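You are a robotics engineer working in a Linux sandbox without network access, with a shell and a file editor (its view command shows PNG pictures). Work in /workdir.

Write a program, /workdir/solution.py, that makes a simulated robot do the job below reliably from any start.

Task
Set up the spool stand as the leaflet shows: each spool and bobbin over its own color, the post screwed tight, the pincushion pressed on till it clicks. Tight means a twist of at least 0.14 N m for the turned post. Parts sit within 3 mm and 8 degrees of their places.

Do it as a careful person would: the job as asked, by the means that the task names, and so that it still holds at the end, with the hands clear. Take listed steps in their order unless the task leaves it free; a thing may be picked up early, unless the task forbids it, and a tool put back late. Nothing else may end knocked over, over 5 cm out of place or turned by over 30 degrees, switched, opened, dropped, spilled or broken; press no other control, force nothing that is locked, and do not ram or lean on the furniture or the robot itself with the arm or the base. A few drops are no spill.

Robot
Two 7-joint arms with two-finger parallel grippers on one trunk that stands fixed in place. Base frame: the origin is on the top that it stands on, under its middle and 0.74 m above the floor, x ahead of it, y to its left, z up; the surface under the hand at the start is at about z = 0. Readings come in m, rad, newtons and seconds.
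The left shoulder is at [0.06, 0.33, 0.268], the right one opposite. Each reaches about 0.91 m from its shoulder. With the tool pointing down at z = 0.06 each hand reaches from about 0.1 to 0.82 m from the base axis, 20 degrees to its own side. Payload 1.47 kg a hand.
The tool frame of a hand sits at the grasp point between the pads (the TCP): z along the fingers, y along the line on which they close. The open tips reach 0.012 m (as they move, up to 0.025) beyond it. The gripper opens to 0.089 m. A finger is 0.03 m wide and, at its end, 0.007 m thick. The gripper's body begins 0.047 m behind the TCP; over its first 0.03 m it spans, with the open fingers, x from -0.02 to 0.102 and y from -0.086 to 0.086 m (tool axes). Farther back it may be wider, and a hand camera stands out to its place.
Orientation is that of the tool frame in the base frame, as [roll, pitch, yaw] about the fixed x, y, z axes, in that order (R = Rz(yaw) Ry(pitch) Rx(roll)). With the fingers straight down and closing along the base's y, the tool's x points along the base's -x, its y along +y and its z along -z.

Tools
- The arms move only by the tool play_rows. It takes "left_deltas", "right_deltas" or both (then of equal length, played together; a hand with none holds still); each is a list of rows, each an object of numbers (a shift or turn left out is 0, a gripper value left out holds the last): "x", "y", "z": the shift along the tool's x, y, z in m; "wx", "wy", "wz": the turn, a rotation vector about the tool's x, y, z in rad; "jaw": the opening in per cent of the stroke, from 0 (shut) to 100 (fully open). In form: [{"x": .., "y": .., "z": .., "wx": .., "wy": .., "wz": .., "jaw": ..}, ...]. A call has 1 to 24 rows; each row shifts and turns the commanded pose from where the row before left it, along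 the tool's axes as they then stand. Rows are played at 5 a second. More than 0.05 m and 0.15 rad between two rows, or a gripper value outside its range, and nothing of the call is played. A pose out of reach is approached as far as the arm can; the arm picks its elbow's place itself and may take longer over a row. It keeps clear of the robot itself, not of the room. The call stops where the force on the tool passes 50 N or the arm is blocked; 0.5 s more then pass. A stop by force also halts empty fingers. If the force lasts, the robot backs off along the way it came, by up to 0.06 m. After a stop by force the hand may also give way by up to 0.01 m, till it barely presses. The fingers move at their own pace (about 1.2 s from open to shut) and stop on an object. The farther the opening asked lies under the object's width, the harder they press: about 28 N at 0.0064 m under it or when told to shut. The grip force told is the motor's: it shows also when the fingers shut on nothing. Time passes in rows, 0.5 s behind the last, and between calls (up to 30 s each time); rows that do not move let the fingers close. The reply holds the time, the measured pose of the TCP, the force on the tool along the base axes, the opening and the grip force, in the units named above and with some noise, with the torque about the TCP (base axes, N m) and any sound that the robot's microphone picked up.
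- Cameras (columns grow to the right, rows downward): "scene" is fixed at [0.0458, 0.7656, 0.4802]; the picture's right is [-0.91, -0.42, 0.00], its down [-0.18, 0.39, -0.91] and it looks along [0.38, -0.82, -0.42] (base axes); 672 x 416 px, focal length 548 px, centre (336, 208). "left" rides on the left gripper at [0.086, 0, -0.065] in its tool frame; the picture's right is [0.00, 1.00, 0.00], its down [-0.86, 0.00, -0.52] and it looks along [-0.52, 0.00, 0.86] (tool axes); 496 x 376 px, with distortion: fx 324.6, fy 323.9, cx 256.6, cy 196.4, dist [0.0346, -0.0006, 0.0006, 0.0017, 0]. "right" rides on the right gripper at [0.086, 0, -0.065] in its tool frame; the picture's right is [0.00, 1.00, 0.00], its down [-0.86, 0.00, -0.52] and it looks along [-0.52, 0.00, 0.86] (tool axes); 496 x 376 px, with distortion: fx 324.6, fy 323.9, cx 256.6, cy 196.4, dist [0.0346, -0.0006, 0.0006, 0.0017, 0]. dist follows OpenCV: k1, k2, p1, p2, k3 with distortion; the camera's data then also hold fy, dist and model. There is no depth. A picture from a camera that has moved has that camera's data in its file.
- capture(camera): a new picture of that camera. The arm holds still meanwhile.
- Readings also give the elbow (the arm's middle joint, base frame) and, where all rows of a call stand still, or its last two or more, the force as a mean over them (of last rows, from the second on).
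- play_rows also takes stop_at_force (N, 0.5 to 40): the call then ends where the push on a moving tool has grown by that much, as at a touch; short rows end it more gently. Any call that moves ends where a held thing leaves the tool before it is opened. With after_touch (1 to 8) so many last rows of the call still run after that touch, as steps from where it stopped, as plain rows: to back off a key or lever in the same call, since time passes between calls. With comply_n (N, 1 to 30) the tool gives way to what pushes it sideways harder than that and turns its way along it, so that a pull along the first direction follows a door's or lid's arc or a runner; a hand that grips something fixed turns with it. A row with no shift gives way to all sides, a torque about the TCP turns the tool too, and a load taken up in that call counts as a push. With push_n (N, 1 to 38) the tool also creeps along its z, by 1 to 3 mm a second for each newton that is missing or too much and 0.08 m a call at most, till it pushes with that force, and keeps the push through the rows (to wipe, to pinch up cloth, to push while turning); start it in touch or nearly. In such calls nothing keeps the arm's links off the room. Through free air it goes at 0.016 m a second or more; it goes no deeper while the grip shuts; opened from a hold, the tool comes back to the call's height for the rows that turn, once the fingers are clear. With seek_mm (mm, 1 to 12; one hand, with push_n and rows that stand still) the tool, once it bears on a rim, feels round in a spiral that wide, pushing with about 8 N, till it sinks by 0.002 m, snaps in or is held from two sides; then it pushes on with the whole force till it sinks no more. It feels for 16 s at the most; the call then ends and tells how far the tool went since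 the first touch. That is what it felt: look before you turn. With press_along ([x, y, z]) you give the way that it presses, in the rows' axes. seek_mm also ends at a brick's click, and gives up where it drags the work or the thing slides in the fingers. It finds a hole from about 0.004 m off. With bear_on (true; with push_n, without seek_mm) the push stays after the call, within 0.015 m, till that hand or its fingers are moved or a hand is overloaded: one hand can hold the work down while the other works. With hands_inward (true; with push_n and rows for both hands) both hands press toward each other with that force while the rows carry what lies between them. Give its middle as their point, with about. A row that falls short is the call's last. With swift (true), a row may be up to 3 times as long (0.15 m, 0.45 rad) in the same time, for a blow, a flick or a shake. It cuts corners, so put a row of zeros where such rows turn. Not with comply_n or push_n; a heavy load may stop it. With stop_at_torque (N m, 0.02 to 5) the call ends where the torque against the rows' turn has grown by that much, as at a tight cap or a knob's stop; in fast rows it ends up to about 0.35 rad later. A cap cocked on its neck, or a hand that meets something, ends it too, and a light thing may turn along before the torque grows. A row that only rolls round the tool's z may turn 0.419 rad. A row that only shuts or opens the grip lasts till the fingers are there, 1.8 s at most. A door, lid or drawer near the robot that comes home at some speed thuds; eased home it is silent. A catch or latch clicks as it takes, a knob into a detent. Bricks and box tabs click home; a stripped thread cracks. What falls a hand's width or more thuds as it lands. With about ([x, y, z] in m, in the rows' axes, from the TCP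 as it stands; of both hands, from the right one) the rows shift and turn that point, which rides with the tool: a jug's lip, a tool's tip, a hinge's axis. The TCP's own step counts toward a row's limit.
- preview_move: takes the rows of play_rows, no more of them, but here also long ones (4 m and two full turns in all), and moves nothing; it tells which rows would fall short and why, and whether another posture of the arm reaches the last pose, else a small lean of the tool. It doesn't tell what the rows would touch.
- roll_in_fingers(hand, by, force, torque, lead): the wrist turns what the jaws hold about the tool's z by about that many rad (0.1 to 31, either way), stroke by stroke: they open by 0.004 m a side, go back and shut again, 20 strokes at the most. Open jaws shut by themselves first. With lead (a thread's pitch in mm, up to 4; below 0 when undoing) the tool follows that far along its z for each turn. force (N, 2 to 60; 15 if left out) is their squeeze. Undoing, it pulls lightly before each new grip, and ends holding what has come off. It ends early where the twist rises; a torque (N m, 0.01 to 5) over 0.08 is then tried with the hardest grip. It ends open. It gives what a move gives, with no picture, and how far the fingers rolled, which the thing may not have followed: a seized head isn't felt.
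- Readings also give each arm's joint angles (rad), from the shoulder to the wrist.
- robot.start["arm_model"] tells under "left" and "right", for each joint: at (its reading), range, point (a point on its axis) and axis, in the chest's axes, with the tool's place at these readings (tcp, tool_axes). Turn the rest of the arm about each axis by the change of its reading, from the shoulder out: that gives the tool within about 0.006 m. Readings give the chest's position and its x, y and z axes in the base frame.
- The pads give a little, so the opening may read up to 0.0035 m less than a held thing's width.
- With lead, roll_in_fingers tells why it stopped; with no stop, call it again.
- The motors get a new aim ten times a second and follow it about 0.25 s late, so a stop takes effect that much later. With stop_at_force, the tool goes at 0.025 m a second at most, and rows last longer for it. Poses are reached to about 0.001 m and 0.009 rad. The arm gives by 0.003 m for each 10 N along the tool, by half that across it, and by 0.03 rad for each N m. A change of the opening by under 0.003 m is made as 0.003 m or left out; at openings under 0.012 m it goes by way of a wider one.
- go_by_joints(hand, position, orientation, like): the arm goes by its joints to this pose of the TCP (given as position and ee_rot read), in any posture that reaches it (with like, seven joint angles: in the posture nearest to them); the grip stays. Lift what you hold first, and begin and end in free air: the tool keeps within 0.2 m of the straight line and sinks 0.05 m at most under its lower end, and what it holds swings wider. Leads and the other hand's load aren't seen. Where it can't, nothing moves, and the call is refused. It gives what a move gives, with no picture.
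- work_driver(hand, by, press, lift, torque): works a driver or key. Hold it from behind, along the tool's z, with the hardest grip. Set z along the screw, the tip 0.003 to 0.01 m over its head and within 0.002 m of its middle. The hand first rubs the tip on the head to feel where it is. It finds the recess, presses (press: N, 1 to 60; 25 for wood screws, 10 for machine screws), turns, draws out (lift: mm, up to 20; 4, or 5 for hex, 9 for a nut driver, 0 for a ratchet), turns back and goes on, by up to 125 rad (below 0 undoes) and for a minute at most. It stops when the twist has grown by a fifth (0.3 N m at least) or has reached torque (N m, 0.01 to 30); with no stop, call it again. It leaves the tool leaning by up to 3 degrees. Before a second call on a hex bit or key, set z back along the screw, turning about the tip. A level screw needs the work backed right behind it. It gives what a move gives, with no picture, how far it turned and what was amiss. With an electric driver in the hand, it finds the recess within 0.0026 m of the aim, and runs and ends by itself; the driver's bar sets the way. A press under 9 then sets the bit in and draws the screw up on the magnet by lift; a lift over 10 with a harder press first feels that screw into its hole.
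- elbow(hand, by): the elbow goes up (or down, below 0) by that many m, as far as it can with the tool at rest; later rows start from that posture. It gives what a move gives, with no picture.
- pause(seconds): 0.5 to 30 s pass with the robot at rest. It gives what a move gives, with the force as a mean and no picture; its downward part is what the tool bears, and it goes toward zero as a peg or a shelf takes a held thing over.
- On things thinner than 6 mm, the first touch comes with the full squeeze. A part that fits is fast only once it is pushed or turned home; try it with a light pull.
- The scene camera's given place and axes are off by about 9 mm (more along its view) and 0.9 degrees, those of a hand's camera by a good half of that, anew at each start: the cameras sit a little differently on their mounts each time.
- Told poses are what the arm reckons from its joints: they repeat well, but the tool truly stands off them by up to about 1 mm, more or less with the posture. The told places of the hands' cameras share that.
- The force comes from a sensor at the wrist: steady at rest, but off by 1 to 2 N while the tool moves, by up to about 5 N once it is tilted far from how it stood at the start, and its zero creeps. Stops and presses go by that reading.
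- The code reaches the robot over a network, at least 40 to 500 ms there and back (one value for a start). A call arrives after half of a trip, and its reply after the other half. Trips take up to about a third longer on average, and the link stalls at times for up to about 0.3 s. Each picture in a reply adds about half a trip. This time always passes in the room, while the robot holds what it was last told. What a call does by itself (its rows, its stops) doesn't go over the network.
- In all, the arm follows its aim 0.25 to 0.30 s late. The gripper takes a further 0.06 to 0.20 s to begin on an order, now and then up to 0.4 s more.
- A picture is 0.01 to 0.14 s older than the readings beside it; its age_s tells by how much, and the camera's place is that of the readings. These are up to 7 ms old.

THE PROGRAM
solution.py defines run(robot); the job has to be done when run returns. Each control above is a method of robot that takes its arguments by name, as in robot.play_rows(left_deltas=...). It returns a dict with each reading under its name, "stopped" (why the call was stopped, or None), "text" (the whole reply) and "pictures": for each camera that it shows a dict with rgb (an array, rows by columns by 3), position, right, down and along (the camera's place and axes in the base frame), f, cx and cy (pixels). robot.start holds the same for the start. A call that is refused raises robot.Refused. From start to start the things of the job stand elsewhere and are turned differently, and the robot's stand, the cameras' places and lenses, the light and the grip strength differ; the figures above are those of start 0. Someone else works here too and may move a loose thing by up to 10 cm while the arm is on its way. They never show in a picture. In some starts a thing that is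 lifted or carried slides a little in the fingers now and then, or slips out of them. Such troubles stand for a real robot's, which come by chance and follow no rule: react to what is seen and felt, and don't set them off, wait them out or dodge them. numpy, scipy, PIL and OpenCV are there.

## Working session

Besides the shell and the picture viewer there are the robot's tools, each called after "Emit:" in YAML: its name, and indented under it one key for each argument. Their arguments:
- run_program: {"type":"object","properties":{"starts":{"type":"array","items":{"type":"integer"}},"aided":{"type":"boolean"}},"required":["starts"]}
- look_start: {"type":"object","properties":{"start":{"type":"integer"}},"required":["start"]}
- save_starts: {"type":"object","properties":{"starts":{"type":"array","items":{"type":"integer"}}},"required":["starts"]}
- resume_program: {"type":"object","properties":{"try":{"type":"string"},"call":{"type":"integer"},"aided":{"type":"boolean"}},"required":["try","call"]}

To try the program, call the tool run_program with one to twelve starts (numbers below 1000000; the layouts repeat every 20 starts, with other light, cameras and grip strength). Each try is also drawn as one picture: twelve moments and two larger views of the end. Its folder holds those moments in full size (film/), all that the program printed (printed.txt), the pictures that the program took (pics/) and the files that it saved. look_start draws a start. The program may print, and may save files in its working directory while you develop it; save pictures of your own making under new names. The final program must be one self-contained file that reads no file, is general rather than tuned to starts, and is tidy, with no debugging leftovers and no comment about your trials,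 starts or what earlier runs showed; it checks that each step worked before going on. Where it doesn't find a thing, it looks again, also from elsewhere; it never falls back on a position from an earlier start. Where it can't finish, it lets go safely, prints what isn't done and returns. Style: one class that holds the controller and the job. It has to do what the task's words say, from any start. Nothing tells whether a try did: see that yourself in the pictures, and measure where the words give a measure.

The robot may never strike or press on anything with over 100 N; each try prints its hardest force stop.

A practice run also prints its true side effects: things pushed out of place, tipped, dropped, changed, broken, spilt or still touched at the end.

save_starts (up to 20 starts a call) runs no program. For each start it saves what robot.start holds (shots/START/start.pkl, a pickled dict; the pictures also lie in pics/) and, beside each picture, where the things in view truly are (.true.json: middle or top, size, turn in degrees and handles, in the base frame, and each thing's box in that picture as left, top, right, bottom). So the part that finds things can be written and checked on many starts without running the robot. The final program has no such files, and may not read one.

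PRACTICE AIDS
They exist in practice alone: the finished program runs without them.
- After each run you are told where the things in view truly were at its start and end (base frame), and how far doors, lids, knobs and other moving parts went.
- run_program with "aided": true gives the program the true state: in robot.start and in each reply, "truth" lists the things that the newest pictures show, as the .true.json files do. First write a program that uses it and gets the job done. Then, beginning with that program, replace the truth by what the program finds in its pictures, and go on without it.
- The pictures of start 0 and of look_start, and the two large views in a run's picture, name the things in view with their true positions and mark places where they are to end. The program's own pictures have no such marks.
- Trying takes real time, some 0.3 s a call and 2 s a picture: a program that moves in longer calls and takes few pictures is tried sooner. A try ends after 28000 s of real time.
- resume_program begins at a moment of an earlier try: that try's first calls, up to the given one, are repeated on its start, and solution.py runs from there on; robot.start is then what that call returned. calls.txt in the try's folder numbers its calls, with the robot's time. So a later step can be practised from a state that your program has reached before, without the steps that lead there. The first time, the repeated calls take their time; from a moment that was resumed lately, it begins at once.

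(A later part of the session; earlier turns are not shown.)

Emit:
run_program:
  starts: [52,53,54,55,56,57,58,59,63,66,61,64]
  aided: true

```text
start 52: the program ran to its end; ended at 746 s after 315 calls; force stops 0; side effects: none; picture: runs/013_start52/film.png
truly, at the start (base frame, m): spool stand base middle [0.337, 0.029, 0.041], turned -91.0 degrees; red quilting spool middle [0.398, 0.158, 0.029], turned -132.0 degrees; red bobbin middle [0.245, 0.362, 0.011], turned 45.0 degrees; yellow quilting spool middle [0.33, 0.303, 0.029], turned 95.0 degrees; yellow bobbin middle [0.254, 0.19, 0.014], turned -141.0 degrees; blue quilting spool middle [0.442, 0.298, 0.015], turned 97.0 degrees; blue bobbin middle [0.409, 0.344, 0.014], turned 161.0 degrees; turned post middle [0.285, -0.224, 0.021], turned -18.0 degrees; tomato pincushion middle [0.403, -0.171, 0.032], turned -123.0 degrees; spool stand leaflet middle [0.59, 0.083, 0.133], turned -84.0 degrees; quilting thread board middle [0.33, 0.264, 0.004], turned -91.0 degrees; pincushion board middle [0.34, -0.173, 0.004], turned -85.0 degrees
truly, at the end (base frame, m): spool stand base middle [0.337, 0.029, 0.041], turned -91.0 degrees; red quilting spool middle [0.313, 0.069, 0.04], turned -150.0 degrees; red bobbin middle [0.313, 0.07, 0.067], turned 81.0 degrees; yellow quilting spool middle [0.314, -0.011, 0.04], turned -2.0 degrees; yellow bobbin middle [0.314, -0.01, 0.067], turned 90.0 degrees; blue quilting spool middle [0.382, 0.028, 0.04], turned 60.0 degrees; blue bobbin middle [0.383, 0.028, 0.067], turned 141.0 degrees; turned post middle [0.337, 0.029, 0.068], turned 24.0 degrees; tomato pincushion middle [0.337, 0.029, 0.131], turned -81.0 degrees; quilting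 thread board middle [0.33, 0.264, 0.004], turned -91.0 degrees
The post: the arm fell short
The post is in place.
The red spool is in place.
The yellow spool is in place.
The blue spool is in place.
The red bobbin is in place.
The yellow bobbin is in place.
The blue bobbin is in place.
The pincushion is in place.
The spool stand is set up.

start 53: the program ran to its end; ended at 782 s after 348 calls; force stops 0; side effects: none; picture: runs/013_start53/film.png
truly, at the start (base frame, m): spool stand base middle [0.387, -0.065, 0.041], turned -99.0 degrees; red quilting spool middle [0.329, 0.238, 0.029], turned -65.0 degrees; red bobbin middle [0.255, 0.172, 0.014], turned -101.0 degrees; yellow quilting spool middle [0.256, 0.037, 0.024], turned -44.0 degrees; yellow bobbin middle [0.38, 0.214, 0.014], turned 149.0 degrees; blue quilting spool middle [0.308, 0.165, 0.029], turned -134.0 degrees; blue bobbin middle [0.331, 0.056, 0.014], turned 154.0 degrees; turned post middle [0.42, -0.249, 0.019], turned 120.0 degrees; tomato pincushion middle [0.217, -0.265, 0.023], turned -138.0 degrees; spool stand leaflet middle [0.618, -0.049, 0.133], turned -89.0 degrees; quilting thread board middle [0.333, 0.164, 0.004], turned -86.0 degrees; pincushion board middle [0.336, -0.256, 0.004], turned -93.0 degrees
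truly, at the end (base frame, m): spool stand base middle [0.387, -0.065, 0.041], turned -99.0 degrees; red quilting spool middle [0.372, -0.021, 0.04], turned -38.0 degrees; red bobbin middle [0.372, -0.021, 0.067], turned -55.0 degrees; yellow quilting spool middle [0.358, -0.101, 0.04], turned 25.0 degrees; yellow bobbin middle [0.358, -0.101, 0.067], turned 71.0 degrees; blue quilting spool middle [0.433, -0.072, 0.04], turned -152.0 degrees; blue bobbin middle [0.433, -0.072, 0.067], turned -135.0 degrees; turned post middle [0.387, -0.065, 0.068], turned -121.0 degrees; tomato pincushion middle [0.387, -0.065, 0.131], turned 103.0 degrees; pincushion board middle [0.335, -0.256, 0.004], turned -93.0 degrees
The post is in place.
The red spool is in place.
The yellow spool: it isn't seen where it was
The yellow spool is in place.
The blue spool is in place.
The red bobbin: it has slipped out of the fingers
The red bobbin is in place.
The yellow bobbin is in place.
The blue bobbin is in place.
The pincushion is in place.
The spool stand is set up.

start 54: the program ran to its end; ended at 829 s after 341 calls; force stops 0; side effects: none; picture: runs/013_start54/film.png
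truly, at the start (base frame, m): spool stand base middle [0.309, -0.058, 0.041], turned -90.0 degrees; red quilting spool middle [0.35, 0.114, 0.029], turned 104.0 degrees; red bobbin middle [0.229, 0.051, 0.014], turned -121.0 degrees; yellow quilting spool middle [0.322, 0.054, 0.029], turned 152.0 degrees; yellow bobbin middle [0.366, 0.237, 0.011], turned 161.0 degrees; blue quilting spool middle [0.221, 0.304, 0.015], turned 179.0 degrees; blue bobbin middle [0.261, 0.209, 0.014], turned 73.0 degrees; turned post middle [0.23, -0.264, 0.021], turned 107.0 degrees; tomato pincushion middle [0.294, -0.206, 0.032], turned 87.0 degrees; spool stand leaflet middle [0.52, -0.122, 0.133], turned -83.0 degrees; quilting thread board middle [0.28, 0.16, 0.004], turned -90.0 degrees; pincushion board middle [0.282, -0.264, 0.004], turned -90.0 degrees
truly, at the end (base frame, m): spool stand base middle [0.309, -0.059, 0.041], turned -90.0 degrees; red quilting spool middle [0.286, -0.018, 0.04], turned 130.0 degrees; red bobbin middle [0.287, -0.019, 0.067], turned -78.0 degrees; yellow quilting spool middle [0.286, -0.099, 0.04], turned 14.0 degrees; yellow bobbin middle [0.286, -0.099, 0.067], turned -50.0 degrees; blue quilting spool middle [0.355, -0.058, 0.04], turned 75.0 degrees; blue bobbin middle [0.355, -0.058, 0.067], turned 29.0 degrees; turned post middle [0.309, -0.059, 0.068], turned 155.0 degrees; tomato pincushion middle [0.309, -0.059, 0.131], turned 90.0 degrees; pincushion board middle [0.282, -0.264, 0.004], turned -90.0 degrees
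The post: the arm fell short
The post: the arm fell short
The post is in place.
The red spool is in place.
The yellow spool is in place.
The blue spool is in place.
The red bobbin is in place.
The yellow bobbin: something is in the way of the fingers
The yellow bobbin is in place.
The blue bobbin is in place.
The pincushion is in place.
The spool stand is set up.

start 55: the program ran to its end; ended at 992 s after 412 calls; force stops 0; side effects: none; picture: runs/013_start55/film.png
truly, at the start (base frame, m): spool stand base middle [0.373, -0.048, 0.041], turned -81.0 degrees; red quilting spool middle [0.407, 0.122, 0.029], turned 14.0 degrees; red bobbin middle [0.252, 0.072, 0.014], turned 112.0 degrees; yellow quilting spool middle [0.396, 0.263, 0.029], turned 54.0 degrees; yellow bobbin middle [0.261, 0.117, 0.014], turned -4.0 degrees; blue quilting spool middle [0.358, 0.19, 0.029], turned 116.0 degrees; blue bobbin middle [0.269, 0.206, 0.014], turned -172.0 degrees; turned post middle [0.245, -0.272, 0.019], turned -133.0 degrees; tomato pincushion middle [0.215, -0.169, 0.023], turned 27.0 degrees; quilting thread board middle [0.33, 0.16, 0.004], turned -90.0 degrees; spool stand leaflet middle [0.601, -0.126, 0.133], turned -84.0 degrees; pincushion board middle [0.33, -0.25, 0.004], turned -90.0 degrees
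truly, at the end (base frame, m): spool stand base middle [0.373, -0.048, 0.041], turned -81.0 degrees; red quilting spool middle [0.343, -0.013, 0.04], turned 16.0 degrees; red bobbin middle [0.344, -0.013, 0.067], turned 175.0 degrees; yellow quilting spool middle [0.356, -0.092, 0.04], turned -16.0 degrees; yellow bobbin middle [0.356, -0.091, 0.067], turned -15.0 degrees; blue quilting spool middle [0.418, -0.042, 0.04], turned 101.0 degrees; blue bobbin middle [0.419, -0.042, 0.067], turned 166.0 degrees; turned post middle [0.373, -0.048, 0.068], turned -106.0 degrees; tomato pincushion middle [0.373, -0.048, 0.131], turned 87.0 degrees; pincushion board middle [0.33, -0.25, 0.004], turned -90.0 degrees
The post: the arm fell short
The post: the left arm can't be put out of the way
The post: the left arm can't be put out of the way
The post: the left arm can't be put out of the way
The post: the left arm can't be put out of the way
The post: the left arm can't be put out of the way
The post: the left arm can't be put out of the way
The post: the left arm can't be put out of the way
The post: the left arm can't be put out of the way
The post: the left arm can't be put out of the way
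The post: the left arm can't be put out of the way
The post: the left arm can't be put out of the way
The red spool is in place.
The yellow spool is in place.
The blue spool is in place.
The red bobbin is in place.
The yellow bobbin is in place.
The blue bobbin is in place.
The post: the arm fell short
The post: the arm fell short
The post: the arm fell short
The post is in place.
The pincushion is in place.
The spool stand is set up.

start 56: the program ran to its end; ended at 709 s after 308 calls; force stops 0; side effects: none; picture: runs/013_start56/film.png
truly, at the start (base frame, m): spool stand base middle [0.301, -0.092, 0.041], turned -90.0 degrees; red quilting spool middle [0.316, 0.161, 0.029], turned -142.0 degrees; red bobbin middle [0.364, 0.213, 0.011], turned -77.0 degrees; yellow quilting spool middle [0.384, 0.191, 0.015], turned -82.0 degrees; yellow bobbin middle [0.271, 0.045, 0.014], turned 71.0 degrees; blue quilting spool middle [0.203, 0.058, 0.029], turned -24.0 degrees; blue bobbin middle [0.211, 0.117, 0.014], turned 17.0 degrees; turned post middle [0.25, -0.229, 0.02], turned 160.0 degrees; tomato pincushion middle [0.358, -0.247, 0.032], turned -41.0 degrees; spool stand leaflet middle [0.562, -0.128, 0.133], turned -90.0 degrees; quilting thread board middle [0.28, 0.11, 0.004], turned -90.0 degrees; pincushion board middle [0.28, -0.3, 0.004], turned -90.0 degrees
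truly, at the end (base frame, m): spool stand base middle [0.301, -0.092, 0.041], turned -90.0 degrees; red quilting spool middle [0.278, -0.052, 0.04], turned 162.0 degrees; red bobbin middle [0.279, -0.052, 0.067], turned 180.0 degrees; yellow quilting spool middle [0.277, -0.132, 0.04], turned 13.0 degrees; yellow bobbin middle [0.278, -0.132, 0.067], turned 23.0 degrees; blue quilting spool middle [0.348, -0.092, 0.04], turned 41.0 degrees; blue bobbin middle [0.347, -0.092, 0.067], turned -27.0 degrees; turned post middle [0.301, -0.092, 0.068], turned -85.0 degrees; tomato pincushion middle [0.301, -0.092, 0.131], turned -5.0 degrees; pincushion board middle [0.28, -0.3, 0.004], turned -90.0 degrees
The post is in place.
The red spool is in place.
The yellow spool is in place.
The blue spool is in place.
The red bobbin is in place.
The yellow bobbin is in place.
The blue bobbin is in place.
The pincushion is in place.
The spool stand is set up.

start 57: the program ran to its end; ended at 899 s after 353 calls; force stops 0; side effects: none; picture: runs/013_start57/film.png
truly, at the start (base frame, m): spool stand base middle [0.284, -0.158, 0.041], turned -88.0 degrees; red quilting spool middle [0.309, 0.001, 0.029], turned 4.0 degrees; red bobbin middle [0.366, 0.076, 0.006], turned 177.0 degrees; yellow quilting spool middle [0.276, 0.155, 0.029], turned -133.0 degrees; yellow bobbin middle [0.304, 0.099, 0.014], turned 14.0 degrees; blue quilting spool middle [0.223, 0.036, 0.029], turned 40.0 degrees; blue bobbin middle [0.199, 0.178, 0.006], turned 123.0 degrees; turned post middle [0.236, -0.262, 0.019], turned 15.0 degrees; tomato pincushion middle [0.216, -0.328, 0.032], turned 101.0 degrees; spool stand leaflet middle [0.488, -0.179, 0.133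], turned -94.0 degrees; pincushion board middle [0.28, -0.35, 0.004], turned -90.0 degrees; quilting thread board middle [0.257, 0.051, 0.004], turned -88.0 degrees
truly, at the end (base frame, m): spool stand base middle [0.284, -0.158, 0.041], turned -88.0 degrees; red quilting spool middle [0.26, -0.118, 0.04], turned -37.0 degrees; red bobbin middle [0.26, -0.119, 0.067], turned -171.0 degrees; yellow quilting spool middle [0.262, -0.199, 0.04], turned 177.0 degrees; yellow bobbin middle [0.262, -0.199, 0.067], turned -38.0 degrees; blue quilting spool middle [0.33, -0.155, 0.04], turned 134.0 degrees; blue bobbin middle [0.331, -0.156, 0.067], turned 43.0 degrees; turned post middle [0.284, -0.158, 0.068], turned -110.0 degrees; tomato pincushion middle [0.284, -0.158, 0.131], turned -138.0 degrees; pincushion board middle [0.28, -0.35, 0.004], turned -90.0 degrees
The post: no free grasp was found
The post is in place.
The red spool is in place.
The yellow spool is in place.
The blue spool is in place.
The red bobbin is in place.
The yellow bobbin is in place.
The blue bobbin is in place.
The pincushion is in place.
The spool stand is set up.

start 58: the program ran to its end; ended at 853 s after 368 calls; force stops 0; side effects: none; picture: runs/013_start58/film.png
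truly, at the start (base frame, m): spool stand base middle [0.317, 0.036, 0.041], turned 164.0 degrees; red quilting spool middle [0.34, 0.254, 0.029], turned 160.0 degrees; red bobbin middle [0.295, 0.224, 0.014], turned 156.0 degrees; yellow quilting spool middle [0.317, 0.347, 0.029], turned -160.0 degrees; yellow bobbin middle [0.345, 0.159, 0.014], turned 168.0 degrees; blue quilting spool middle [0.405, 0.287, 0.029], turned -94.0 degrees; blue bobbin middle [0.248, 0.324, 0.011], turned -133.0 degrees; turned post middle [0.32, -0.085, 0.021], turned 116.0 degrees; tomato pincushion middle [0.296, -0.313, 0.024], turned -8.0 degrees; spool stand leaflet middle [0.562, 0.057, 0.133], turned -87.0 degrees; pincushion board middle [0.33, -0.15, 0.004], turned -90.0 degrees; quilting thread board middle [0.34, 0.267, 0.004], turned -84.0 degrees
truly, at the end (base frame, m): spool stand base middle [0.317, 0.036, 0.041], turned 164.0 degrees; red quilting spool middle [0.362, 0.047, 0.04], turned 177.0 degrees; red bobbin middle [0.362, 0.047, 0.067], turned -163.0 degrees; yellow quilting spool middle [0.285, 0.069, 0.04], turned 58.0 degrees; yellow bobbin middle [0.286, 0.069, 0.067], turned 157.0 degrees; blue quilting spool middle [0.305, -0.009, 0.04], turned -117.0 degrees; blue bobbin middle [0.305, -0.008, 0.067], turned 80.0 degrees; turned post middle [0.317, 0.036, 0.068], turned -120.0 degrees; tomato pincushion middle [0.317, 0.036, 0.131], turned 178.0 degrees; quilting thread board middle [0.34, 0.267, 0.004], turned -84.0 degrees
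The post is in place.
The red spool: it isn't seen where it was
The red spool is in place.
The yellow spool is in place.
The blue spool is in place.
The red bobbin is in place.
The yellow bobbin is in place.
The blue bobbin is in place.
The pincushion is in place.
The spool stand is set up.

start 59: the program ran to its end; ended at 766 s after 339 calls; force stops 0; side effects: none; picture: runs/013_start59/film.png
truly, at the start (base frame, m): spool stand base middle [0.276, -0.066, 0.041], turned -97.0 degrees; red quilting spool middle [0.313, 0.082, 0.029], turned -111.0 degrees; red bobbin middle [0.354, 0.275, 0.014], turned -34.0 degrees; yellow quilting spool middle [0.194, 0.129, 0.029], turned -156.0 degrees; yellow bobbin middle [0.361, 0.129, 0.01], turned 76.0 degrees; blue quilting spool middle [0.312, 0.227, 0.029], turned -136.0 degrees; blue bobbin middle [0.229, 0.177, 0.014], turned -123.0 degrees; turned post middle [0.331, -0.401, 0.013], turned -71.0 degrees; tomato pincushion middle [0.206, -0.28, 0.032], turned -143.0 degrees; spool stand leaflet middle [0.506, -0.118, 0.133], turned -90.0 degrees; quilting thread board middle [0.273, 0.187, 0.004], turned -102.0 degrees; pincushion board middle [0.276, -0.245, 0.004], turned -87.0 degrees
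truly, at the end (base frame, m): spool stand base middle [0.276, -0.067, 0.041], turned -97.0 degrees; red quilting spool middle [0.257, -0.025, 0.04], turned -135.0 degrees; red bobbin middle [0.258, -0.025, 0.067], turned -88.0 degrees; yellow quilting spool middle [0.247, -0.103, 0.04], turned 149.0 degrees; yellow bobbin middle [0.247, -0.104, 0.067], turned 56.0 degrees; blue quilting spool middle [0.322, -0.073, 0.04], turned -132.0 degrees; blue bobbin middle [0.322, -0.072, 0.067], turned 177.0 degrees; turned post middle [0.276, -0.067, 0.068], turned -43.0 degrees; tomato pincushion middle [0.276, -0.067, 0.131], turned -91.0 degrees; pincushion board middle [0.276, -0.245, 0.004], turned -87.0 degrees
The post is in place.
The red spool is in place.
The yellow spool is in place.
The blue spool is in place.
The red bobbin is in place.
The yellow bobbin is in place.
The blue bobbin is in place.
The pincushion is in place.
The spool stand is set up.

start 63: the program ran to its end; ended at 786 s after 328 calls; force stops 0; side effects: none; picture: runs/013_start63/film.png
truly, at the start (base frame, m): spool stand base middle [0.301, -0.062, 0.041], turned 112.0 degrees; red quilting spool middle [0.408, 0.233, 0.029], turned -26.0 degrees; red bobbin middle [0.342, 0.278, 0.01], turned -170.0 degrees; yellow quilting spool middle [0.303, 0.218, 0.029], turned 119.0 degrees; yellow bobbin middle [0.243, 0.198, 0.01], turned -72.0 degrees; blue quilting spool middle [0.406, 0.139, 0.029], turned 33.0 degrees; blue bobbin middle [0.297, 0.07, 0.014], turned 143.0 degrees; turned post middle [0.419, -0.24, 0.021], turned 171.0 degrees; tomato pincushion middle [0.359, -0.273, 0.032], turned 103.0 degrees; spool stand leaflet middle [0.601, -0.082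, 0.133], turned -84.0 degrees; quilting thread board middle [0.33, 0.16, 0.004], turned -90.0 degrees; pincushion board middle [0.354, -0.263, 0.004], turned -82.0 degrees
truly, at the end (base frame, m): spool stand base middle [0.301, -0.062, 0.041], turned 112.0 degrees; red quilting spool middle [0.337, -0.091, 0.04], turned -60.0 degrees; red bobbin middle [0.337, -0.091, 0.067], turned -71.0 degrees; yellow quilting spool middle [0.307, -0.016, 0.04], turned -162.0 degrees; yellow bobbin middle [0.307, -0.017, 0.067], turned -13.0 degrees; blue quilting spool middle [0.258, -0.08, 0.04], turned -60.0 degrees; blue bobbin middle [0.258, -0.08, 0.067], turned -169.0 degrees; turned post middle [0.301, -0.062, 0.068], turned 98.0 degrees; tomato pincushion middle [0.301, -0.062, 0.131], turned 128.0 degrees; pincushion board middle [0.354, -0.263, 0.004], turned -82.0 degrees
The post is in place.
The red spool is in place.
The yellow spool is in place.
The blue spool is in place.
The red bobbin: it has slipped out of the fingers
The red bobbin is in place.
The yellow bobbin is in place.
The blue bobbin is in place.
The pincushion is in place.
The spool stand is set up.

start 66: the program ran to its end; ended at 759 s after 319 calls; force stops 0; side effects: none; picture: runs/013_start66/film.png
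truly, at the start (base frame, m): spool stand base middle [0.329, -0.062, 0.041], turned 167.0 degrees; red quilting spool middle [0.302, 0.186, 0.029], turned -164.0 degrees; yellow quilting spool middle [0.401, 0.265, 0.029], turned 48.0 degrees; yellow bobbin middle [0.244, 0.088, 0.011], turned 102.0 degrees; blue quilting spool middle [0.353, 0.08, 0.029], turned 56.0 degrees; blue bobbin middle [0.426, 0.165, 0.01], turned -89.0 degrees; turned post middle [0.307, -0.288, 0.021], turned -128.0 degrees; tomato pincushion middle [0.397, -0.248, 0.032], turned 72.0 degrees; spool stand leaflet middle [0.597, 0.066, 0.133], turned -84.0 degrees; quilting thread board middle [0.33, 0.16, 0.004], turned -90.0 degrees; pincushion board middle [0.334, -0.256, 0.004], turned -90.0 degrees
truly, at the end (base frame, m): spool stand base middle [0.329, -0.062, 0.041], turned 167.0 degrees; red quilting spool middle [0.374, -0.048, 0.04], turned -133.0 degrees; red bobbin middle [0.373, -0.048, 0.067], turned 111.0 degrees; yellow quilting spool middle [0.296, -0.03, 0.04], turned 15.0 degrees; yellow bobbin middle [0.295, -0.03, 0.067], turned -136.0 degrees; blue quilting spool middle [0.319, -0.108, 0.04], turned 17.0 degrees; blue bobbin middle [0.319, -0.107, 0.067], turned -80.0 degrees; turned post middle [0.329, -0.062, 0.068], turned -23.0 degrees; tomato pincushion middle [0.329, -0.062, 0.131], turned 107.0 degrees; pincushion board middle [0.334, -0.256, 0.004], turned -90.0 degrees
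The post: the arm fell short
The post is in place.
The red spool is in place.
The yellow spool is in place.
The blue spool is in place.
The red bobbin is in place.
The yellow bobbin is in place.
The blue bobbin is in place.
The pincushion is in place.
The spool stand is set up.

start 61: the program ran to its end; ended at 763 s after 324 calls; force stops 0; side effects: none; picture: runs/013_start61/film.png
truly, at the start (base frame, m): spool stand base middle [0.29, -0.11, 0.041], turned -90.0 degrees; red quilting spool middle [0.17, 0.03, 0.015], turned -88.0 degrees; red bobbin middle [0.213, 0.13, 0.014], turned -38.0 degrees; yellow quilting spool middle [0.302, 0.135, 0.029], turned 131.0 degrees; yellow bobbin middle [0.228, 0.068, 0.014], turned -112.0 degrees; blue quilting spool middle [0.256, 0.011, 0.029], turned 119.0 degrees; blue bobbin middle [0.356, 0.234, 0.01], turned -23.0 degrees; turned post middle [0.343, -0.248, 0.021], turned 7.0 degrees; tomato pincushion middle [0.252, -0.238, 0.032], turned -174.0 degrees; spool stand leaflet middle [0.532, -0.237, 0.133], turned -93.0 degrees; quilting thread board middle [0.28, 0.11, 0.004], turned -90.0 degrees; pincushion board middle [0.289, -0.301, 0.004], turned -89.0 degrees
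truly, at the end (base frame, m): spool stand base middle [0.29, -0.11, 0.041], turned -90.0 degrees; red quilting spool middle [0.267, -0.069, 0.04], turned -90.0 degrees; red bobbin middle [0.267, -0.07, 0.067], turned -26.0 degrees; yellow quilting spool middle [0.266, -0.151, 0.04], turned 66.0 degrees; yellow bobbin middle [0.266, -0.15, 0.067], turned -152.0 degrees; blue quilting spool middle [0.336, -0.11, 0.04], turned 138.0 degrees; blue bobbin middle [0.335, -0.11, 0.067], turned 178.0 degrees; turned post middle [0.29, -0.11, 0.068], turned -9.0 degrees; tomato pincushion middle [0.29, -0.11, 0.131], turned -169.0 degrees; pincushion board middle [0.289, -0.301, 0.004], turned -89.0 degrees; spool stand leaflet middle [0.532, -0.237, 0.133], turned -93.0 degrees
The post is in place.
The red spool is in place.
The yellow spool is in place.
The blue spool is in place.
The red bobbin is in place.
The yellow bobbin is in place.
The blue bobbin is in place.
The pincushion is in place.
The spool stand is set up.

start 64: the program ran to its end; ended at 809 s after 342 calls; force stops 0; side effects: none; picture: runs/013_start64/film.png
truly, at the start (base frame, m): spool stand base middle [0.353, -0.001, 0.041], turned -91.0 degrees; red quilting spool middle [0.341, 0.11, 0.029], turned -169.0 degrees; red bobbin middle [0.38, 0.179, 0.014], turned 81.0 degrees; yellow quilting spool middle [0.317, 0.218, 0.029], turned 96.0 degrees; yellow bobbin middle [0.393, 0.279, 0.014], turned 75.0 degrees; blue quilting spool middle [0.294, 0.355, 0.015], turned 176.0 degrees; blue bobbin middle [0.396, 0.134, 0.014], turned -159.0 degrees; turned post middle [0.342, -0.125, 0.019], turned -41.0 degrees; tomato pincushion middle [0.327, -0.361, 0.024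], turned 18.0 degrees; quilting thread board middle [0.33, 0.21, 0.004], turned -90.0 degrees; spool stand leaflet middle [0.555, 0.049, 0.133], turned -85.0 degrees; pincushion board middle [0.33, -0.2, 0.004], turned -90.0 degrees
truly, at the end (base frame, m): spool stand base middle [0.353, -0.001, 0.041], turned -91.0 degrees; red quilting spool middle [0.331, 0.04, 0.04], turned -155.0 degrees; red bobbin middle [0.332, 0.039, 0.067], turned 102.0 degrees; yellow quilting spool middle [0.33, -0.041, 0.04], turned 13.0 degrees; yellow bobbin middle [0.33, -0.041, 0.067], turned -47.0 degrees; blue quilting spool middle [0.4, -0.003, 0.04], turned -45.0 degrees; blue bobbin middle [0.399, -0.003, 0.067], turned -137.0 degrees; turned post middle [0.353, -0.001, 0.068], turned -118.0 degrees; tomato pincushion middle [0.353, -0.001, 0.131], turned 148.0 degrees; quilting thread board middle [0.33, 0.21, 0.004], turned -90.0 degrees
The post is in place.
The red spool is in place.
The yellow spool is in place.
The blue spool is in place.
The red bobbin is in place.
The yellow bobbin is in place.
The blue bobbin is in place.
The pincushion is in place.
The spool stand is set up.
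```

```bash
cd /workdir; for s in 52 54 55 66; do echo "=== $s"; grep -n -B7 -A2 "fell short" runs/013_start$s/log.txt | cut -c1-420 | head -60; done
```

```text
=== 52
99-  #53 t135 play l 4  p[ 289.9 -202.3  184. ] w28.4 F[-0.1  0.4 -0.9] q[ 1.24  0.74  0.04  1.1  -0.26  1.66 -0.58]   
100-  #54 t137 go_b l   p[485.1 213.4 377.8] w28.4 F[-0.3  0.2 -0.4] q[ 0.77  0.39 -0.34  1.21 -0.4   2.12 -0.34]   
101-  #55 t138 go_b l   p[250.8 516.6 508.8] w28.4 F[-0.9  0.3 -0.1] q[ 0.33  0.03 -0.74  1.33 -0.53  2.58 -0.09]   
102-  #56 t141 go_b l   p[538.7 289.4 400.4] w28.4 F[ 0.   0.3 -0.6] q[ 0.91  0.2  -0.37  1.7  -1.04  1.81  1.14]   
103-  #57 go_by_joints REFUSED it found no way there; nothing moved {'hand': 'left', 'position': [0.27895131466061995, -0.2114318185313007, 0.16380808650307208], 'like': [1.5434593345409586, 0.38183561475356514, -0.05224147824562814, 2.0601921835910293, -1.5437247366895939, 1.0440318248151947, 2.369691682189036], 'orientation': [-3.1415926535897896, -1.1780972450961724, -0.26179938779915335]}
104-  #58 t147 play l 24  p[526.5  23.  312.6] w28.4 F[ 0.3  0.6 -0.4] q[ 1.13  0.28 -0.13  1.86 -1.29  1.47  1.72]   
105-  #59 t151 play l 24  p[ 364.3 -169.9  206. ] w28.4 F[ 0.4  0.6 -0.2] q[ 1.36  0.35  0.01  2.01 -1.5   1.18  2.21]  ['left hand out of reach, approached as far as the arm can: row 21 (row 21: the arm would meet the other arm; short by 0.015 m and 0.035 rad)'] 
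106:  !! set_down NoWay('the arm fell short')
107- > recover
108-  #60 t153 play l 2  p[ 365.1 -171.2  236.7] w28.4 F[ 0.3  0.5 -0.7] q[ 1.35  0.3   0.02  2.   -1.48  1.18  2.14]   
=== 54
101- #56 t153 play l 4  p[ 207.9 -269.4  102.7] w28.3 F[ 0.2  0.1 -0.7] q[1.09 0.65 0.15 1.52 0.36 1.02 1.31]   
102- > set_down left post
103-  #57 t155 play l 5  p[ 207.8 -269.7  182.9] w28.3 F[ 0.2  0.1 -0.2] q[1.08 0.56 0.15 1.44 0.34 1.19 1.37]   
104-  #58 t157 go_b l   p[370.9 -95.4 305.9] w28.3 F[-0.2  0.  -0.2] q[ 1.26  0.19 -0.26  1.6  -0.14  1.38  0.88]   
105-  #59 go_by_joints REFUSED it found no way there; nothing moved {'hand': 'left', 'position': [0.22351949612931926, -0.2755194961293191, 0.13380808650307158], 'like': [1.4192153746144753, 0.4188020002754431, 0.041532042934923324, 2.082152722040776, -2.121007389463334, 0.7504945586388196, 2.5457468355766855], 'orientation': [3.141592653589792, -1.178097245096172, -0.785398163397447]}
106-  #60 t162 play l 24  p[ 415.9 -125.1  265.8] w28.1 F[-0.1  0.5 -0.3] q[ 1.42  0.27 -0.29  1.77 -0.8   1.14  1.44]   
107-  #61 t168 play l 24  p[ 365.  -218.7  223.9] w28.1 F[-0.3  0.3 -0.9] q[ 1.57  0.35 -0.29  1.93 -1.44  0.88  2.01]  ['left hand out of reach, approached as far as the arm can: row 24 (row 24: the arm would meet the other arm; short by 0.006 m and 0.017 rad)'] 
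108:  !! set_down NoWay('the arm fell short')
109- > recover
110-  #62 t169 play l 2  p[ 364.6 -218.6  254.1] w28.1 F[-0.6  0.1 -0.8] q[ 1.56  0.3  -0.28  1.92 -1.4   0.9   1.93]   
111-  > set_down left post
112-   #63 go_by_joints REFUSED it found no way there; nothing moved {'hand': 'left', 'position': [0.22407162320000568, -0.2760716232000053, 0.10958396628076703], 'like': [1.421065904946334, 0.4774181197487775, 0.043851399040178256, 2.06960981071855, -2.158593598954895, 0.7789471297594031, 2.598432173872658], 'orientation': [3.141592653589791, -1.1780972450961726, -0.7853981633974461]}
113-   #64 t171 play l 24  p[ 355.2 -226.4  242.9] w28.1 F[-0.6  0.1 -1.3] q[ 1.58  0.32 -0.27  1.94 -1.46  0.89  1.99]  ['left hand out of reach, approached as far as the arm can: row 4 (row 4: the arm would meet the other arm; short by 0.006 m and 0.017 rad)'] 
114:   !! set_down NoWay('the arm fell short')
115-  #65 t176 play l 24 {'stop_at_force': 3.0} p[ 355.4 -226.4  243.2] w28.1 F[-0.5  0.1 -1. ] q[ 1.58  0.32 -0.27  1.94 -1.46  0.89  1.99]   
116-  #66 t182 play l 24 {'stop_at_force': 3.0} p[ 355.4 -226.4  243.1] w28.1 F[-0.4  0.4 -1.1] q[ 1.58  0.32 -0.27  1.94 -1.46  0.89  1.99]   
=== 55
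86-  #43 t126 go_b r   p[ 330.3 -499.8  360.3] w88.9 F[-0.3 -0.3  0.4] q[-0.29 -0.54 -0.2   2.15 -0.1   1.53 -1.5 ]   
87-  #44 t128 play l 1  p[329.8 460.2 359.4] w38.6 F[-0.6 -0.1 -0.3] q[-0.2  -0.61 -0.17  2.2  -0.1   1.54 -1.38]   
88-  #45 t131 go_b l   p[576.8 214.6 322.6] w38.6 F[-2.8 -1.3 -2. ] q[ 0.46 -0.07  0.02  2.07 -0.94  1.02  0.39]   
89-  #46 go_by_joints REFUSED it found no way there; nothing moved {'hand': 'left', 'position': [0.2563059427178152, -0.2844348160062466, 0.12712312490313743], 'like': [1.2874612847078772, 0.45501193304399384, 0.04616259288343707, 1.9454231637977124, -1.7926122523079409, 0.4828598330045183, 2.1734335709082155], 'orientation': [-3.1415926534044645, -0.9360516330666998, -0.7492176020412047]}
90-  #47 t137 play l 24  p[547.7 -24.4 269.8] w38.6 F[-3.  -1.9 -2.3] q[ 0.64  0.15  0.2   2.01 -1.31  0.83  1.12]   
91-  #48 t143 play l 24  p[ 373.8 -231.   178.6] w38.6 F[-1.8 -1.8 -1.8] q[ 0.92  0.37  0.28  1.97 -1.68  0.65  1.83]   
92-  #49 t146 play l 11  p[ 261.8 -283.3  129.3] w38.6 F[-1.1 -1.5 -1.3] q[ 1.    0.48  0.37  1.95 -1.83  0.6   2.11]  ['left hand out of reach, approached as far as the arm can: row 11 (row 11: the arm would meet the other arm; short by 0.006 m and 0.017 rad)'] 
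93:  !! grip NoWay('the arm fell short')
94- > recover
95- > measure post
--
554-  #239 t525 go_b r   p[ 329.7 -500.2  359.9] w88.5 F[-0.3 -0.6  0.1] q[-0.43 -0.53 -0.1   2.15 -0.05  1.52  1.06]   
555-  #240 t528 play l 1  p[329.6 460.  360.3] w38.6 F[-0.2 -1.2  0.2] q[-0.25 -0.6  -0.13  2.2  -0.08  1.54 -0.88]   
556-  #241 t531 go_b l   p[571.4 215.5 326.4] w38.6 F[-2.5 -1.8 -1.5] q[ 0.47 -0.1  -0.    2.07 -0.89  1.01  0.6 ]   
557-  #242 go_by_joints REFUSED it found no way there; nothing moved {'hand': 'left', 'position': [0.25633718011187934, -0.28420976727154834, 0.1519667260703157], 'like': [1.2820759944727205, 0.4035392794508282, 0.04950243210449401, 1.9574739033548911, -1.7248855178743085, 0.475009498023315, 2.094822754398238], 'orientation': [-3.1415926534002985, -0.9389579814611158, -0.749963012225878]}
558-  #243 t536 play l 24  p[535.8 -37.2 276.7] w38.2 F[-2.8 -2.2 -2.2] q[ 0.65  0.13  0.21  2.02 -1.28  0.8   1.26]   
559-  #244 t542 play l 24  p[ 336.8 -248.6  185.5] w38.6 F[-1.4 -1.8 -1.3] q[ 0.89  0.36  0.38  1.98 -1.67  0.64  1.88]   
560-  #245 t544 play l 7  p[ 285.8 -273.6  163.9] w38.6 F[-0.9 -1.9 -1.3] q[ 0.96  0.4   0.37  1.97 -1.75  0.6   2.  ]  ['left hand out of reach, approached as far as the arm can: row 5 (row 5: the arm would meet the other arm; short by 0.007 m and 0.017 rad)'] 
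561:  !! grip NoWay('the arm fell short')
562- > recover
563- > measure post
--
579- > grip left post
580-  #253 t565 go_b r   p[ 329.5 -500.2  359.9] w88.5 F[-0.1 -0.4  0.4] q[-0.42 -0.53 -0.1   2.15 -0.05  1.52  1.06]   
581-  #254 t567 play l 1  p[330.9 460.  359.8] w38.6 F[-0.3 -1.2 -0.2] q[-0.3  -0.6  -0.1   2.2  -0.06  1.54  0.66]   
582-  #255 t569 go_b l   p[572.6 218.5 325.3] w38.6 F[-2.6 -1.9 -1.7] q[ 0.45 -0.09  0.02  2.07 -0.88  1.01  1.37]   
583-  #256 go_by_joints REFUSED it found no way there; nothing moved {'hand': 'left', 'position': [0.25627297208634464, -0.2844254981142454, 0.15177686764553666], 'like': [1.2817250624090135, 0.4043379614011981, 0.04947965175472361, 1.9565428668819729, -1.7235311933501185, 0.4735525550706626, 2.0928014291967494], 'orientation': [-3.1415926534021787, -0.9377905940557845, -0.7508243602881801]}
584-  #257 t575 play l 24  p[507.4 -92.  258.6] w38.6 F[-2.3 -2.5 -1.8] q[ 0.68  0.18  0.26  2.   -1.36  0.76  1.77]   
585-  #258 t580 play l 21  p[ 285.9 -274.3  162.9] w38.6 F[-1.5 -2.  -1. ] q[ 0.95  0.41  0.39  1.96 -1.74  0.61  2.03]  ['left hand out of reach, approached as far as the arm can: row 20 (row 20: the arm would meet the other arm; short by 0.017 m and 0.035 rad)'] 
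586:  !! grip NoWay('the arm fell short')
587- > recover
588- > measure post
--
604- > grip left post
605-  #266 t601 go_b r   p[ 329.5 -500.1  360.2] w88.5 F[ 0.  -0.6  0.2] q[-0.42 -0.53 -0.1   2.15 -0.05  1.52  1.06]   
606-  #267 t603 play l 1  p[330.9 460.1 360.1] w39.4 F[-0.3 -1.1  0. ] q[-0.3  -0.6  -0.1   2.2  -0.06  1.54  0.66]   
607-  #268 t606 go_b l   p[572.1 219.1 325.1] w39.4 F[-2.8 -1.9 -1.8] q[ 0.46 -0.1   0.01  2.07 -0.88  1.    1.37]   
608-  #269 go_by_joints REFUSED it found no way there; nothing moved {'hand': 'left', 'position': [0.2562455995938404, -0.2845013465673738, 0.15169508067816595], 'like': [1.2813737871197262, 0.4046242379611657, 0.04935416806939868, 1.9559551481242214, -1.7203260910736322, 0.4720684384187782, 2.0893706697651337], 'orientation': [-3.141592653404789, -0.9360571898415936, -0.7511407531708658]}
609-  #270 t612 play l 24  p[505.9 -91.5 259.2] w39.4 F[-2.5 -2.5 -1.8] q[ 0.69  0.18  0.26  2.   -1.36  0.76  1.76]   
610-  #271 t616 play l 21  p[ 285.8 -272.5  163.9] w39.4 F[-1.1 -2.4 -1.3] q[ 0.92  0.41  0.42  1.97 -1.74  0.61  2.03]  ['left hand out of reach, approached as far as the arm can: row 20 (row 20: the arm would meet the other arm; short by 0.017 m and 0.035 rad)'] 
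611:  !! grip NoWay('the arm fell short')
612- > recover
613- > measure post
=== 66
101- > set_down left post
102-  #56 t142 play l 3  p[ 325.8 -302.6  155.4] w28.3 F[0.4 0.1 0.1] q[ 1.21  0.57  0.02  1.59 -0.4   0.65 -2.29]   
103-  #57 t144 go_b l   p[ 406.  -189.2  305.5] w28.3 F[-0.2  0.1 -0.2] q[ 1.08  0.27  0.02  1.59 -0.44  1.03 -1.88]   
104-  #58 go_by_joints REFUSED it found no way there; nothing moved {'hand': 'left', 'position': [0.2807145668920013, -0.2671749510804163, 0.19880808650307225], 'like': [1.4446648330839054, 0.3513740708378563, -0.03064295296335174, 1.9990024004784999, -1.7506575758255598, 0.8138138639367611, 2.2854153273688844], 'orientation': [3.1415926535897922, -1.178097245096172, -0.5235987755982972]}
105-  #59 t150 play l 24  p[ 396.6 -200.3  273.7] w28.3 F[-0.2  0.  -0.2] q[ 1.27  0.3  -0.09  1.72 -0.79  0.95 -0.69]   
106-  #60 t156 play l 24  p[ 367.3 -225.7  248.1] w28.3 F[-0.4 -0.2  0.1] q[ 1.44  0.32 -0.18  1.83 -1.15  0.87  0.51]   
107-  #61 t160 play l 24  p[ 338.9 -243.9  230.9] w28.3 F[ 0.   0.  -0.5] q[ 1.51  0.34 -0.2   1.9  -1.38  0.82  1.24]  ['left hand out of reach, approached as far as the arm can: row 18 (row 18: the arm would meet the other arm; short by 0.003 m and 0.035 rad)'] 
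108:  !! set_down NoWay('the arm fell short')
109- > recover
110-  #62 t161 play l 2  p[ 338.7 -244.2  260.7] w28.3 F[ 0.2 -0.1 -0.1] q[ 1.5   0.29 -0.18  1.88 -1.34  0.84  1.16]   
```

```bash
cd /workdir && sed -n 76,135p runs/013_start55/log.txt | cut -c1-250; echo; sed -n 112,135p runs/013_start54/log.txt | cut -c1-250
```

```text
  #42 capture right
  > check_base
   fit_base [372.9 -48.4   0. ] seen 0.00 matched 0.00
   fit_base [372.9 -48.4   0. ] seen 0.00 matched 0.00
   base True [372.9 -48.4   0. ] 128.77 [-0.1 -0.4]
  measure_part [ 244.4 -273.4   19. ] [-0.72  0.67 -0.15] merit 0.86 share 0.71 seen [1. 1.] matched [0.81 0.81]
  post at [ 244.4 -273.4   19. ] tilt 99 az 137 | ERR [-0.6 -1.4  0. ] true tilt 98 (#42)
 > plan post
  left cost 3.9+0.4 lean 54->45 open 39 hold [-24.2   0.   -2.4] [-0.71 -0.   -0.71] drop 0 rest [ 284.  -264.    57.5] 0
 > grip left post
  #43 t126 go_b r   p[ 330.3 -499.8  360.3] w88.9 F[-0.3 -0.3  0.4] q[-0.29 -0.54 -0.2   2.15 -0.1   1.53 -1.5 ]   
  #44 t128 play l 1  p[329.8 460.2 359.4] w38.6 F[-0.6 -0.1 -0.3] q[-0.2  -0.61 -0.17  2.2  -0.1   1.54 -1.38]   
  #45 t131 go_b l   p[576.8 214.6 322.6] w38.6 F[-2.8 -1.3 -2. ] q[ 0.46 -0.07  0.02  2.07 -0.94  1.02  0.39]   
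  #46 go_by_joints REFUSED it found no way there; nothing moved {'hand': 'left', 'position': [0.2563059427178152, -0.2844348160062466, 0.12712312490313743], 'like': [1.2874612847078772, 0.45501193304399384, 0.04616259288343707, 1.9454231637977124, -1
  #47 t137 play l 24  p[547.7 -24.4 269.8] w38.6 F[-3.  -1.9 -2.3] q[ 0.64  0.15  0.2   2.01 -1.31  0.83  1.12]   
  #48 t143 play l 24  p[ 373.8 -231.   178.6] w38.6 F[-1.8 -1.8 -1.8] q[ 0.92  0.37  0.28  1.97 -1.68  0.65  1.83]   
  #49 t146 play l 11  p[ 261.8 -283.3  129.3] w38.6 F[-1.1 -1.5 -1.3] q[ 1.    0.48  0.37  1.95 -1.83  0.6   2.11]  ['left hand out of reach, approached as far as the arm can: row 11 (row 11: the arm would meet the other arm; short by 0.006 m and 0.0
  !! grip NoWay('the arm fell short')
 > recover
 > measure post
  #50 t147 play l 2  p[ 262.2 -283.1  129.5] w38.6 F[-1.2 -1.4 -1.3] q[ 1.    0.48  0.37  1.95 -1.83  0.6   2.11]  ['left hand out of reach, approached as far as the arm can: row 1 (row 1: the arm would meet the other arm; short by 0.012 m and 0.0 ra
  #51 t148 play l 2  p[ 262.2 -283.1  129.5] w38.6 F[-1.2 -1.5 -1.3] q[ 1.    0.48  0.37  1.95 -1.83  0.6   2.11]  ['left hand out of reach, approached as far as the arm can: row 1 (row 1: the arm would meet the other arm; short by 0.012 m and 0.0 ra
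  #52 t150 play l 2  p[ 262.2 -283.1  129.5] w38.6 F[-1.1 -1.5 -1.3] q[ 1.    0.48  0.37  1.95 -1.83  0.6   2.11]  ['left hand out of reach, approached as far as the arm can: row 1 (row 1: the arm would meet the other arm; short by 0.012 m and 0.0 ra
  !! measure RuntimeError("the left arm can't be put out of the way")
 > recover
 > measure post
  #53 t151 play l 2  p[ 262.2 -283.1  129.5] w38.6 F[-1.3 -1.4 -1.2] q[ 1.    0.48  0.37  1.95 -1.83  0.6   2.11]  ['left hand out of reach, approached as far as the arm can: row 1 (row 1: the arm would meet the other arm; short by 0.012 m and 0.0 ra
  #54 t152 play l 2  p[ 262.2 -283.1  129.5] w38.6 F[-1.2 -1.5 -1.1] q[ 1.    0.48  0.37  1.95 -1.83  0.6   2.11]  ['left hand out of reach, approached as far as the arm can: row 1 (row 1: the arm would meet the other arm; short by 0.012 m and 0.0 ra
  #55 t153 play l 2  p[ 262.2 -283.1  129.5] w38.6 F[-1.2 -1.5 -1.3] q[ 1.    0.48  0.37  1.95 -1.83  0.6   2.11]  ['left hand out of reach, approached as far as the arm can: row 1 (row 1: the arm would meet the other arm; short by 0.012 m and 0.0 ra
  !! measure RuntimeError("the left arm can't be put out of the way")
 > recover
 > measure post
  #56 t154 play l 2  p[ 262.2 -283.1  129.5] w38.6 F[-1.3 -1.4 -1.2] q[ 1.    0.48  0.37  1.95 -1.83  0.6   2.11]  ['left hand out of reach, approached as far as the arm can: row 1 (row 1: the arm would meet the other arm; short by 0.012 m and 0.0 ra
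  #57 t156 play l 2  p[ 262.2 -283.1  129.5] w38.6 F[-1.2 -1.5 -1.2] q[ 1.    0.48  0.37  1.95 -1.83  0.6   2.11]  ['left hand out of reach, approached as far as the arm can: row 1 (row 1: the arm would meet the other arm; short by 0.012 m and 0.0 ra
  #58 t157 play l 2  p[ 262.2 -283.1  129.5] w38.6 F[-1.3 -1.5 -1.1] q[ 1.    0.48  0.37  1.95 -1.83  0.6   2.11]  ['left hand out of reach, approached as far as the arm can: row 1 (row 1: the arm would meet the other arm; short by 0.012 m and 0.0 ra
  !! measure RuntimeError("the left arm can't be put out of the way")
 > recover
 > measure post
  #59 t158 play l 2  p[ 262.2 -283.1  129.5] w38.6 F[-1.3 -1.5 -1.2] q[ 1.    0.48  0.37  1.95 -1.83  0.6   2.11]  ['left hand out of reach, approached as far as the arm can: row 1 (row 1: the arm would meet the other arm; short by 0.012 m and 0.0 ra
  #60 t159 play l 2  p[ 262.2 -283.1  129.5] w38.6 F[-1.3 -1.5 -1.1] q[ 1.    0.48  0.37  1.95 -1.83  0.6   2.11]  ['left hand out of reach, approached as far as the arm can: row 1 (row 1: the arm would meet the other arm; short by 0.012 m and 0.0 ra
  #61 t160 play l 2  p[ 262.2 -283.1  129.5] w38.6 F[-1.3 -1.5 -1.2] q[ 1.    0.48  0.37  1.95 -1.83  0.6   2.11]  ['left hand out of reach, approached as far as the arm can: row 1 (row 1: the arm would meet the other arm; short by 0.012 m and 0.0 ra
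  !! measure RuntimeError("the left arm can't be put out of the way")
 > recover
 > measure post
  #62 t162 play l 2  p[ 262.2 -283.1  129.5] w38.6 F[-1.3 -1.5 -1.3] q[ 1.    0.48  0.37  1.95 -1.83  0.6   2.11]  ['left hand out of reach, approached as far as the arm can: row 1 (row 1: the arm would meet the other arm; short by 0.012 m and 0.0 ra
  #63 t163 play l 2  p[ 262.2 -283.1  129.5] w38.6 F[-1.3 -1.4 -1.2] q[ 1.    0.48  0.37  1.95 -1.83  0.6   2.11]  ['left hand out of reach, approached as far as the arm can: row 1 (row 1: the arm would meet the other arm; short by 0.012 m and 0.0 ra
  #64 t164 play l 2  p[ 262.2 -283.1  129.5] w38.6 F[-1.3 -1.4 -1.2] q[ 1.    0.48  0.37  1.95 -1.83  0.6   2.11]  ['left hand out of reach, approached as far as the arm can: row 1 (row 1: the arm would meet the other arm; short by 0.012 m and 0.0 ra
  !! measure RuntimeError("the left arm can't be put out of the way")
 > recover
 > measure post
  #65 t165 play l 2  p[ 262.2 -283.1  129.5] w38.6 F[-1.2 -1.5 -1.2] q[ 1.    0.48  0.37  1.95 -1.83  0.6   2.11]  ['left hand out of reach, approached as far as the arm can: row 1 (row 1: the arm would meet the other arm; short by 0.012 m and 0.0 ra
  #66 t166 play l 2  p[ 262.2 -283.1  129.5] w38.6 F[-1.2 -1.6 -1.2] q[ 1.    0.48  0.37  1.95 -1.83  0.6   2.11]  ['left hand out of reach, approached as far as the arm can: row 1 (row 1: the arm would meet the other arm; short by 0.012 m and 0.0 ra
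  #67 t168 play l 2  p[ 262.2 -283.1  129.5] w38.6 F[-1.2 -1.4 -1.2] q[ 1.    0.48  0.37  1.95 -1.83  0.6   2.11]  ['left hand out of reach, approached as far as the arm can: row 1 (row 1: the arm would meet the other arm; short by 0.012 m and 0.0 ra
  !! measure RuntimeError("the left arm can't be put out of the way")
 > recover
 > measure post
  #68 t169 play l 2  p[ 262.2 -283.1  129.5] w38.6 F[-1.3 -1.4 -1.2] q[ 1.    0.48  0.37  1.95 -1.83  0.6   2.11]  ['left hand out of reach, approached as far as the arm can: row 1 (row 1: the arm would meet the other arm; short by 0.012 m and 0.0 ra
  #69 t170 play l 2  p[ 262.2 -283.1  129.5] w38.6 F[-1.3 -1.5 -1.2] q[ 1.    0.48  0.37  1.95 -1.83  0.6   2.11]  ['left hand out of reach, approached as far as the arm can: row 1 (row 1: the arm would meet the other arm; short by 0.012 m and 0.0 ra
  #70 t171 play l 2  p[ 262.2 -283.1  129.5] w38.6 F[-1.3 -1.4 -1.2] q[ 1.    0.48  0.37  1.95 -1.83  0.6   2.11]  ['left hand out of reach, approached as far as the arm can: row 1 (row 1: the arm would meet the other arm; short by 0.012 m and 0.0 ra
  !! measure RuntimeError("the left arm can't be put out of the way")

   #63 go_by_joints REFUSED it found no way there; nothing moved {'hand': 'left', 'position': [0.22407162320000568, -0.2760716232000053, 0.10958396628076703], 'like': [1.421065904946334, 0.4774181197487775, 0.043851399040178256, 2.06960981071855, -2.
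   #64 t171 play l 24  p[ 355.2 -226.4  242.9] w28.1 F[-0.6  0.1 -1.3] q[ 1.58  0.32 -0.27  1.94 -1.46  0.89  1.99]  ['left hand out of reach, approached as far as the arm can: row 4 (row 4: the arm would meet the other arm; short by 0.006 m and 0.01
   !! set_down NoWay('the arm fell short')
  #65 t176 play l 24 {'stop_at_force': 3.0} p[ 355.4 -226.4  243.2] w28.1 F[-0.5  0.1 -1. ] q[ 1.58  0.32 -0.27  1.94 -1.46  0.89  1.99]   
  #66 t182 play l 24 {'stop_at_force': 3.0} p[ 355.4 -226.4  243.1] w28.1 F[-0.4  0.4 -1.1] q[ 1.58  0.32 -0.27  1.94 -1.46  0.89  1.99]   
  #67 t187 play l 24 {'stop_at_force': 3.0} p[ 355.4 -226.4  243.1] w28.1 F[-0.6  0.1 -1.1] q[ 1.58  0.32 -0.27  1.94 -1.46  0.89  1.99]   
  #68 t193 play l 24 {'stop_at_force': 3.0} p[ 355.4 -226.4  243.2] w28.1 F[-0.6  0.2 -1.1] q[ 1.58  0.32 -0.27  1.94 -1.46  0.89  1.99]   
  #69 t198 play l 24 {'stop_at_force': 3.0} p[ 355.4 -226.4  243.1] w28.1 F[-0.6  0.1 -1.1] q[ 1.58  0.32 -0.27  1.94 -1.46  0.89  1.99]   
  #70 t199 play l 2 {'stop_at_force': 3.0} p[ 355.4 -226.4  243.1] w28.1 F[-0.5  0.  -1.2] q[ 1.58  0.32 -0.27  1.94 -1.46  0.89  1.99]   
  > release left
   #71 t200 play l 1  p[ 355.4 -226.4  243.1] w35.9 F[-0.5  0.1 -0.9] q[ 1.58  0.32 -0.27  1.94 -1.46  0.89  1.99]  ['heard: thud'] 
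   #72 t202 play l 3  p[ 355.5 -227.2  258.6] w35.9 F[-0.4  0.5 -0.7] q[ 1.57  0.3  -0.27  1.93 -1.44  0.9   1.95]   
   #73 t203 play l 3  p[ 355.2 -226.7  308.3] w35.9 F[-0.2  0.2 -0.2] q[ 1.56  0.23 -0.25  1.89 -1.38  0.93  1.83]   
 > measure post
  #74 t204 play l 3  p[ 355.4 -225.9  358.4] w35.9 F[-0.2  0.1 -0.7] q[ 1.55  0.17 -0.23  1.84 -1.32  0.96  1.71]   
  #75 t206 play l 1  p[ 355.5 -226.   358.4] w88.4 F[-0.2  0.2 -0.7] q[ 1.56  0.17 -0.23  1.84 -1.32  0.96  1.71]   
  #76 t208 go_b l   p[522.2 253.8 362.1] w88.4 F[ 0.3  0.4 -0.3] q[ 0.64 -0.22 -0.18  2.02 -0.69  1.25  0.92]   
  #77 t210 go_b l   p[329.5 460.3 359.3] w88.4 F[-0.3  0.3  0.3] q[-0.32 -0.6  -0.09  2.2  -0.05  1.54  0.13]   
  #78 t212 go_b r   p[ 389.6 -238.2  361.5] w88.9 F[ 0.2 -0.1  0. ] q[ 0.26 -0.4  -0.02  2.04  0.03  1.57  0.52]   
  #79 capture right
  ** turned post moved [0.23, -0.264, 0.021] (#51) -> [0.372, -0.165, 0.013] tilt 91
  #80 t215 go_b r   p[ 375.5 -214.9  361.8] w88.9 F[-0.1 -0.1 -0.1] q[ 0.44 -0.44 -0.04  2.07 -0.07  1.56 -0.9 ]   
  #81 capture right
  > check_base
```

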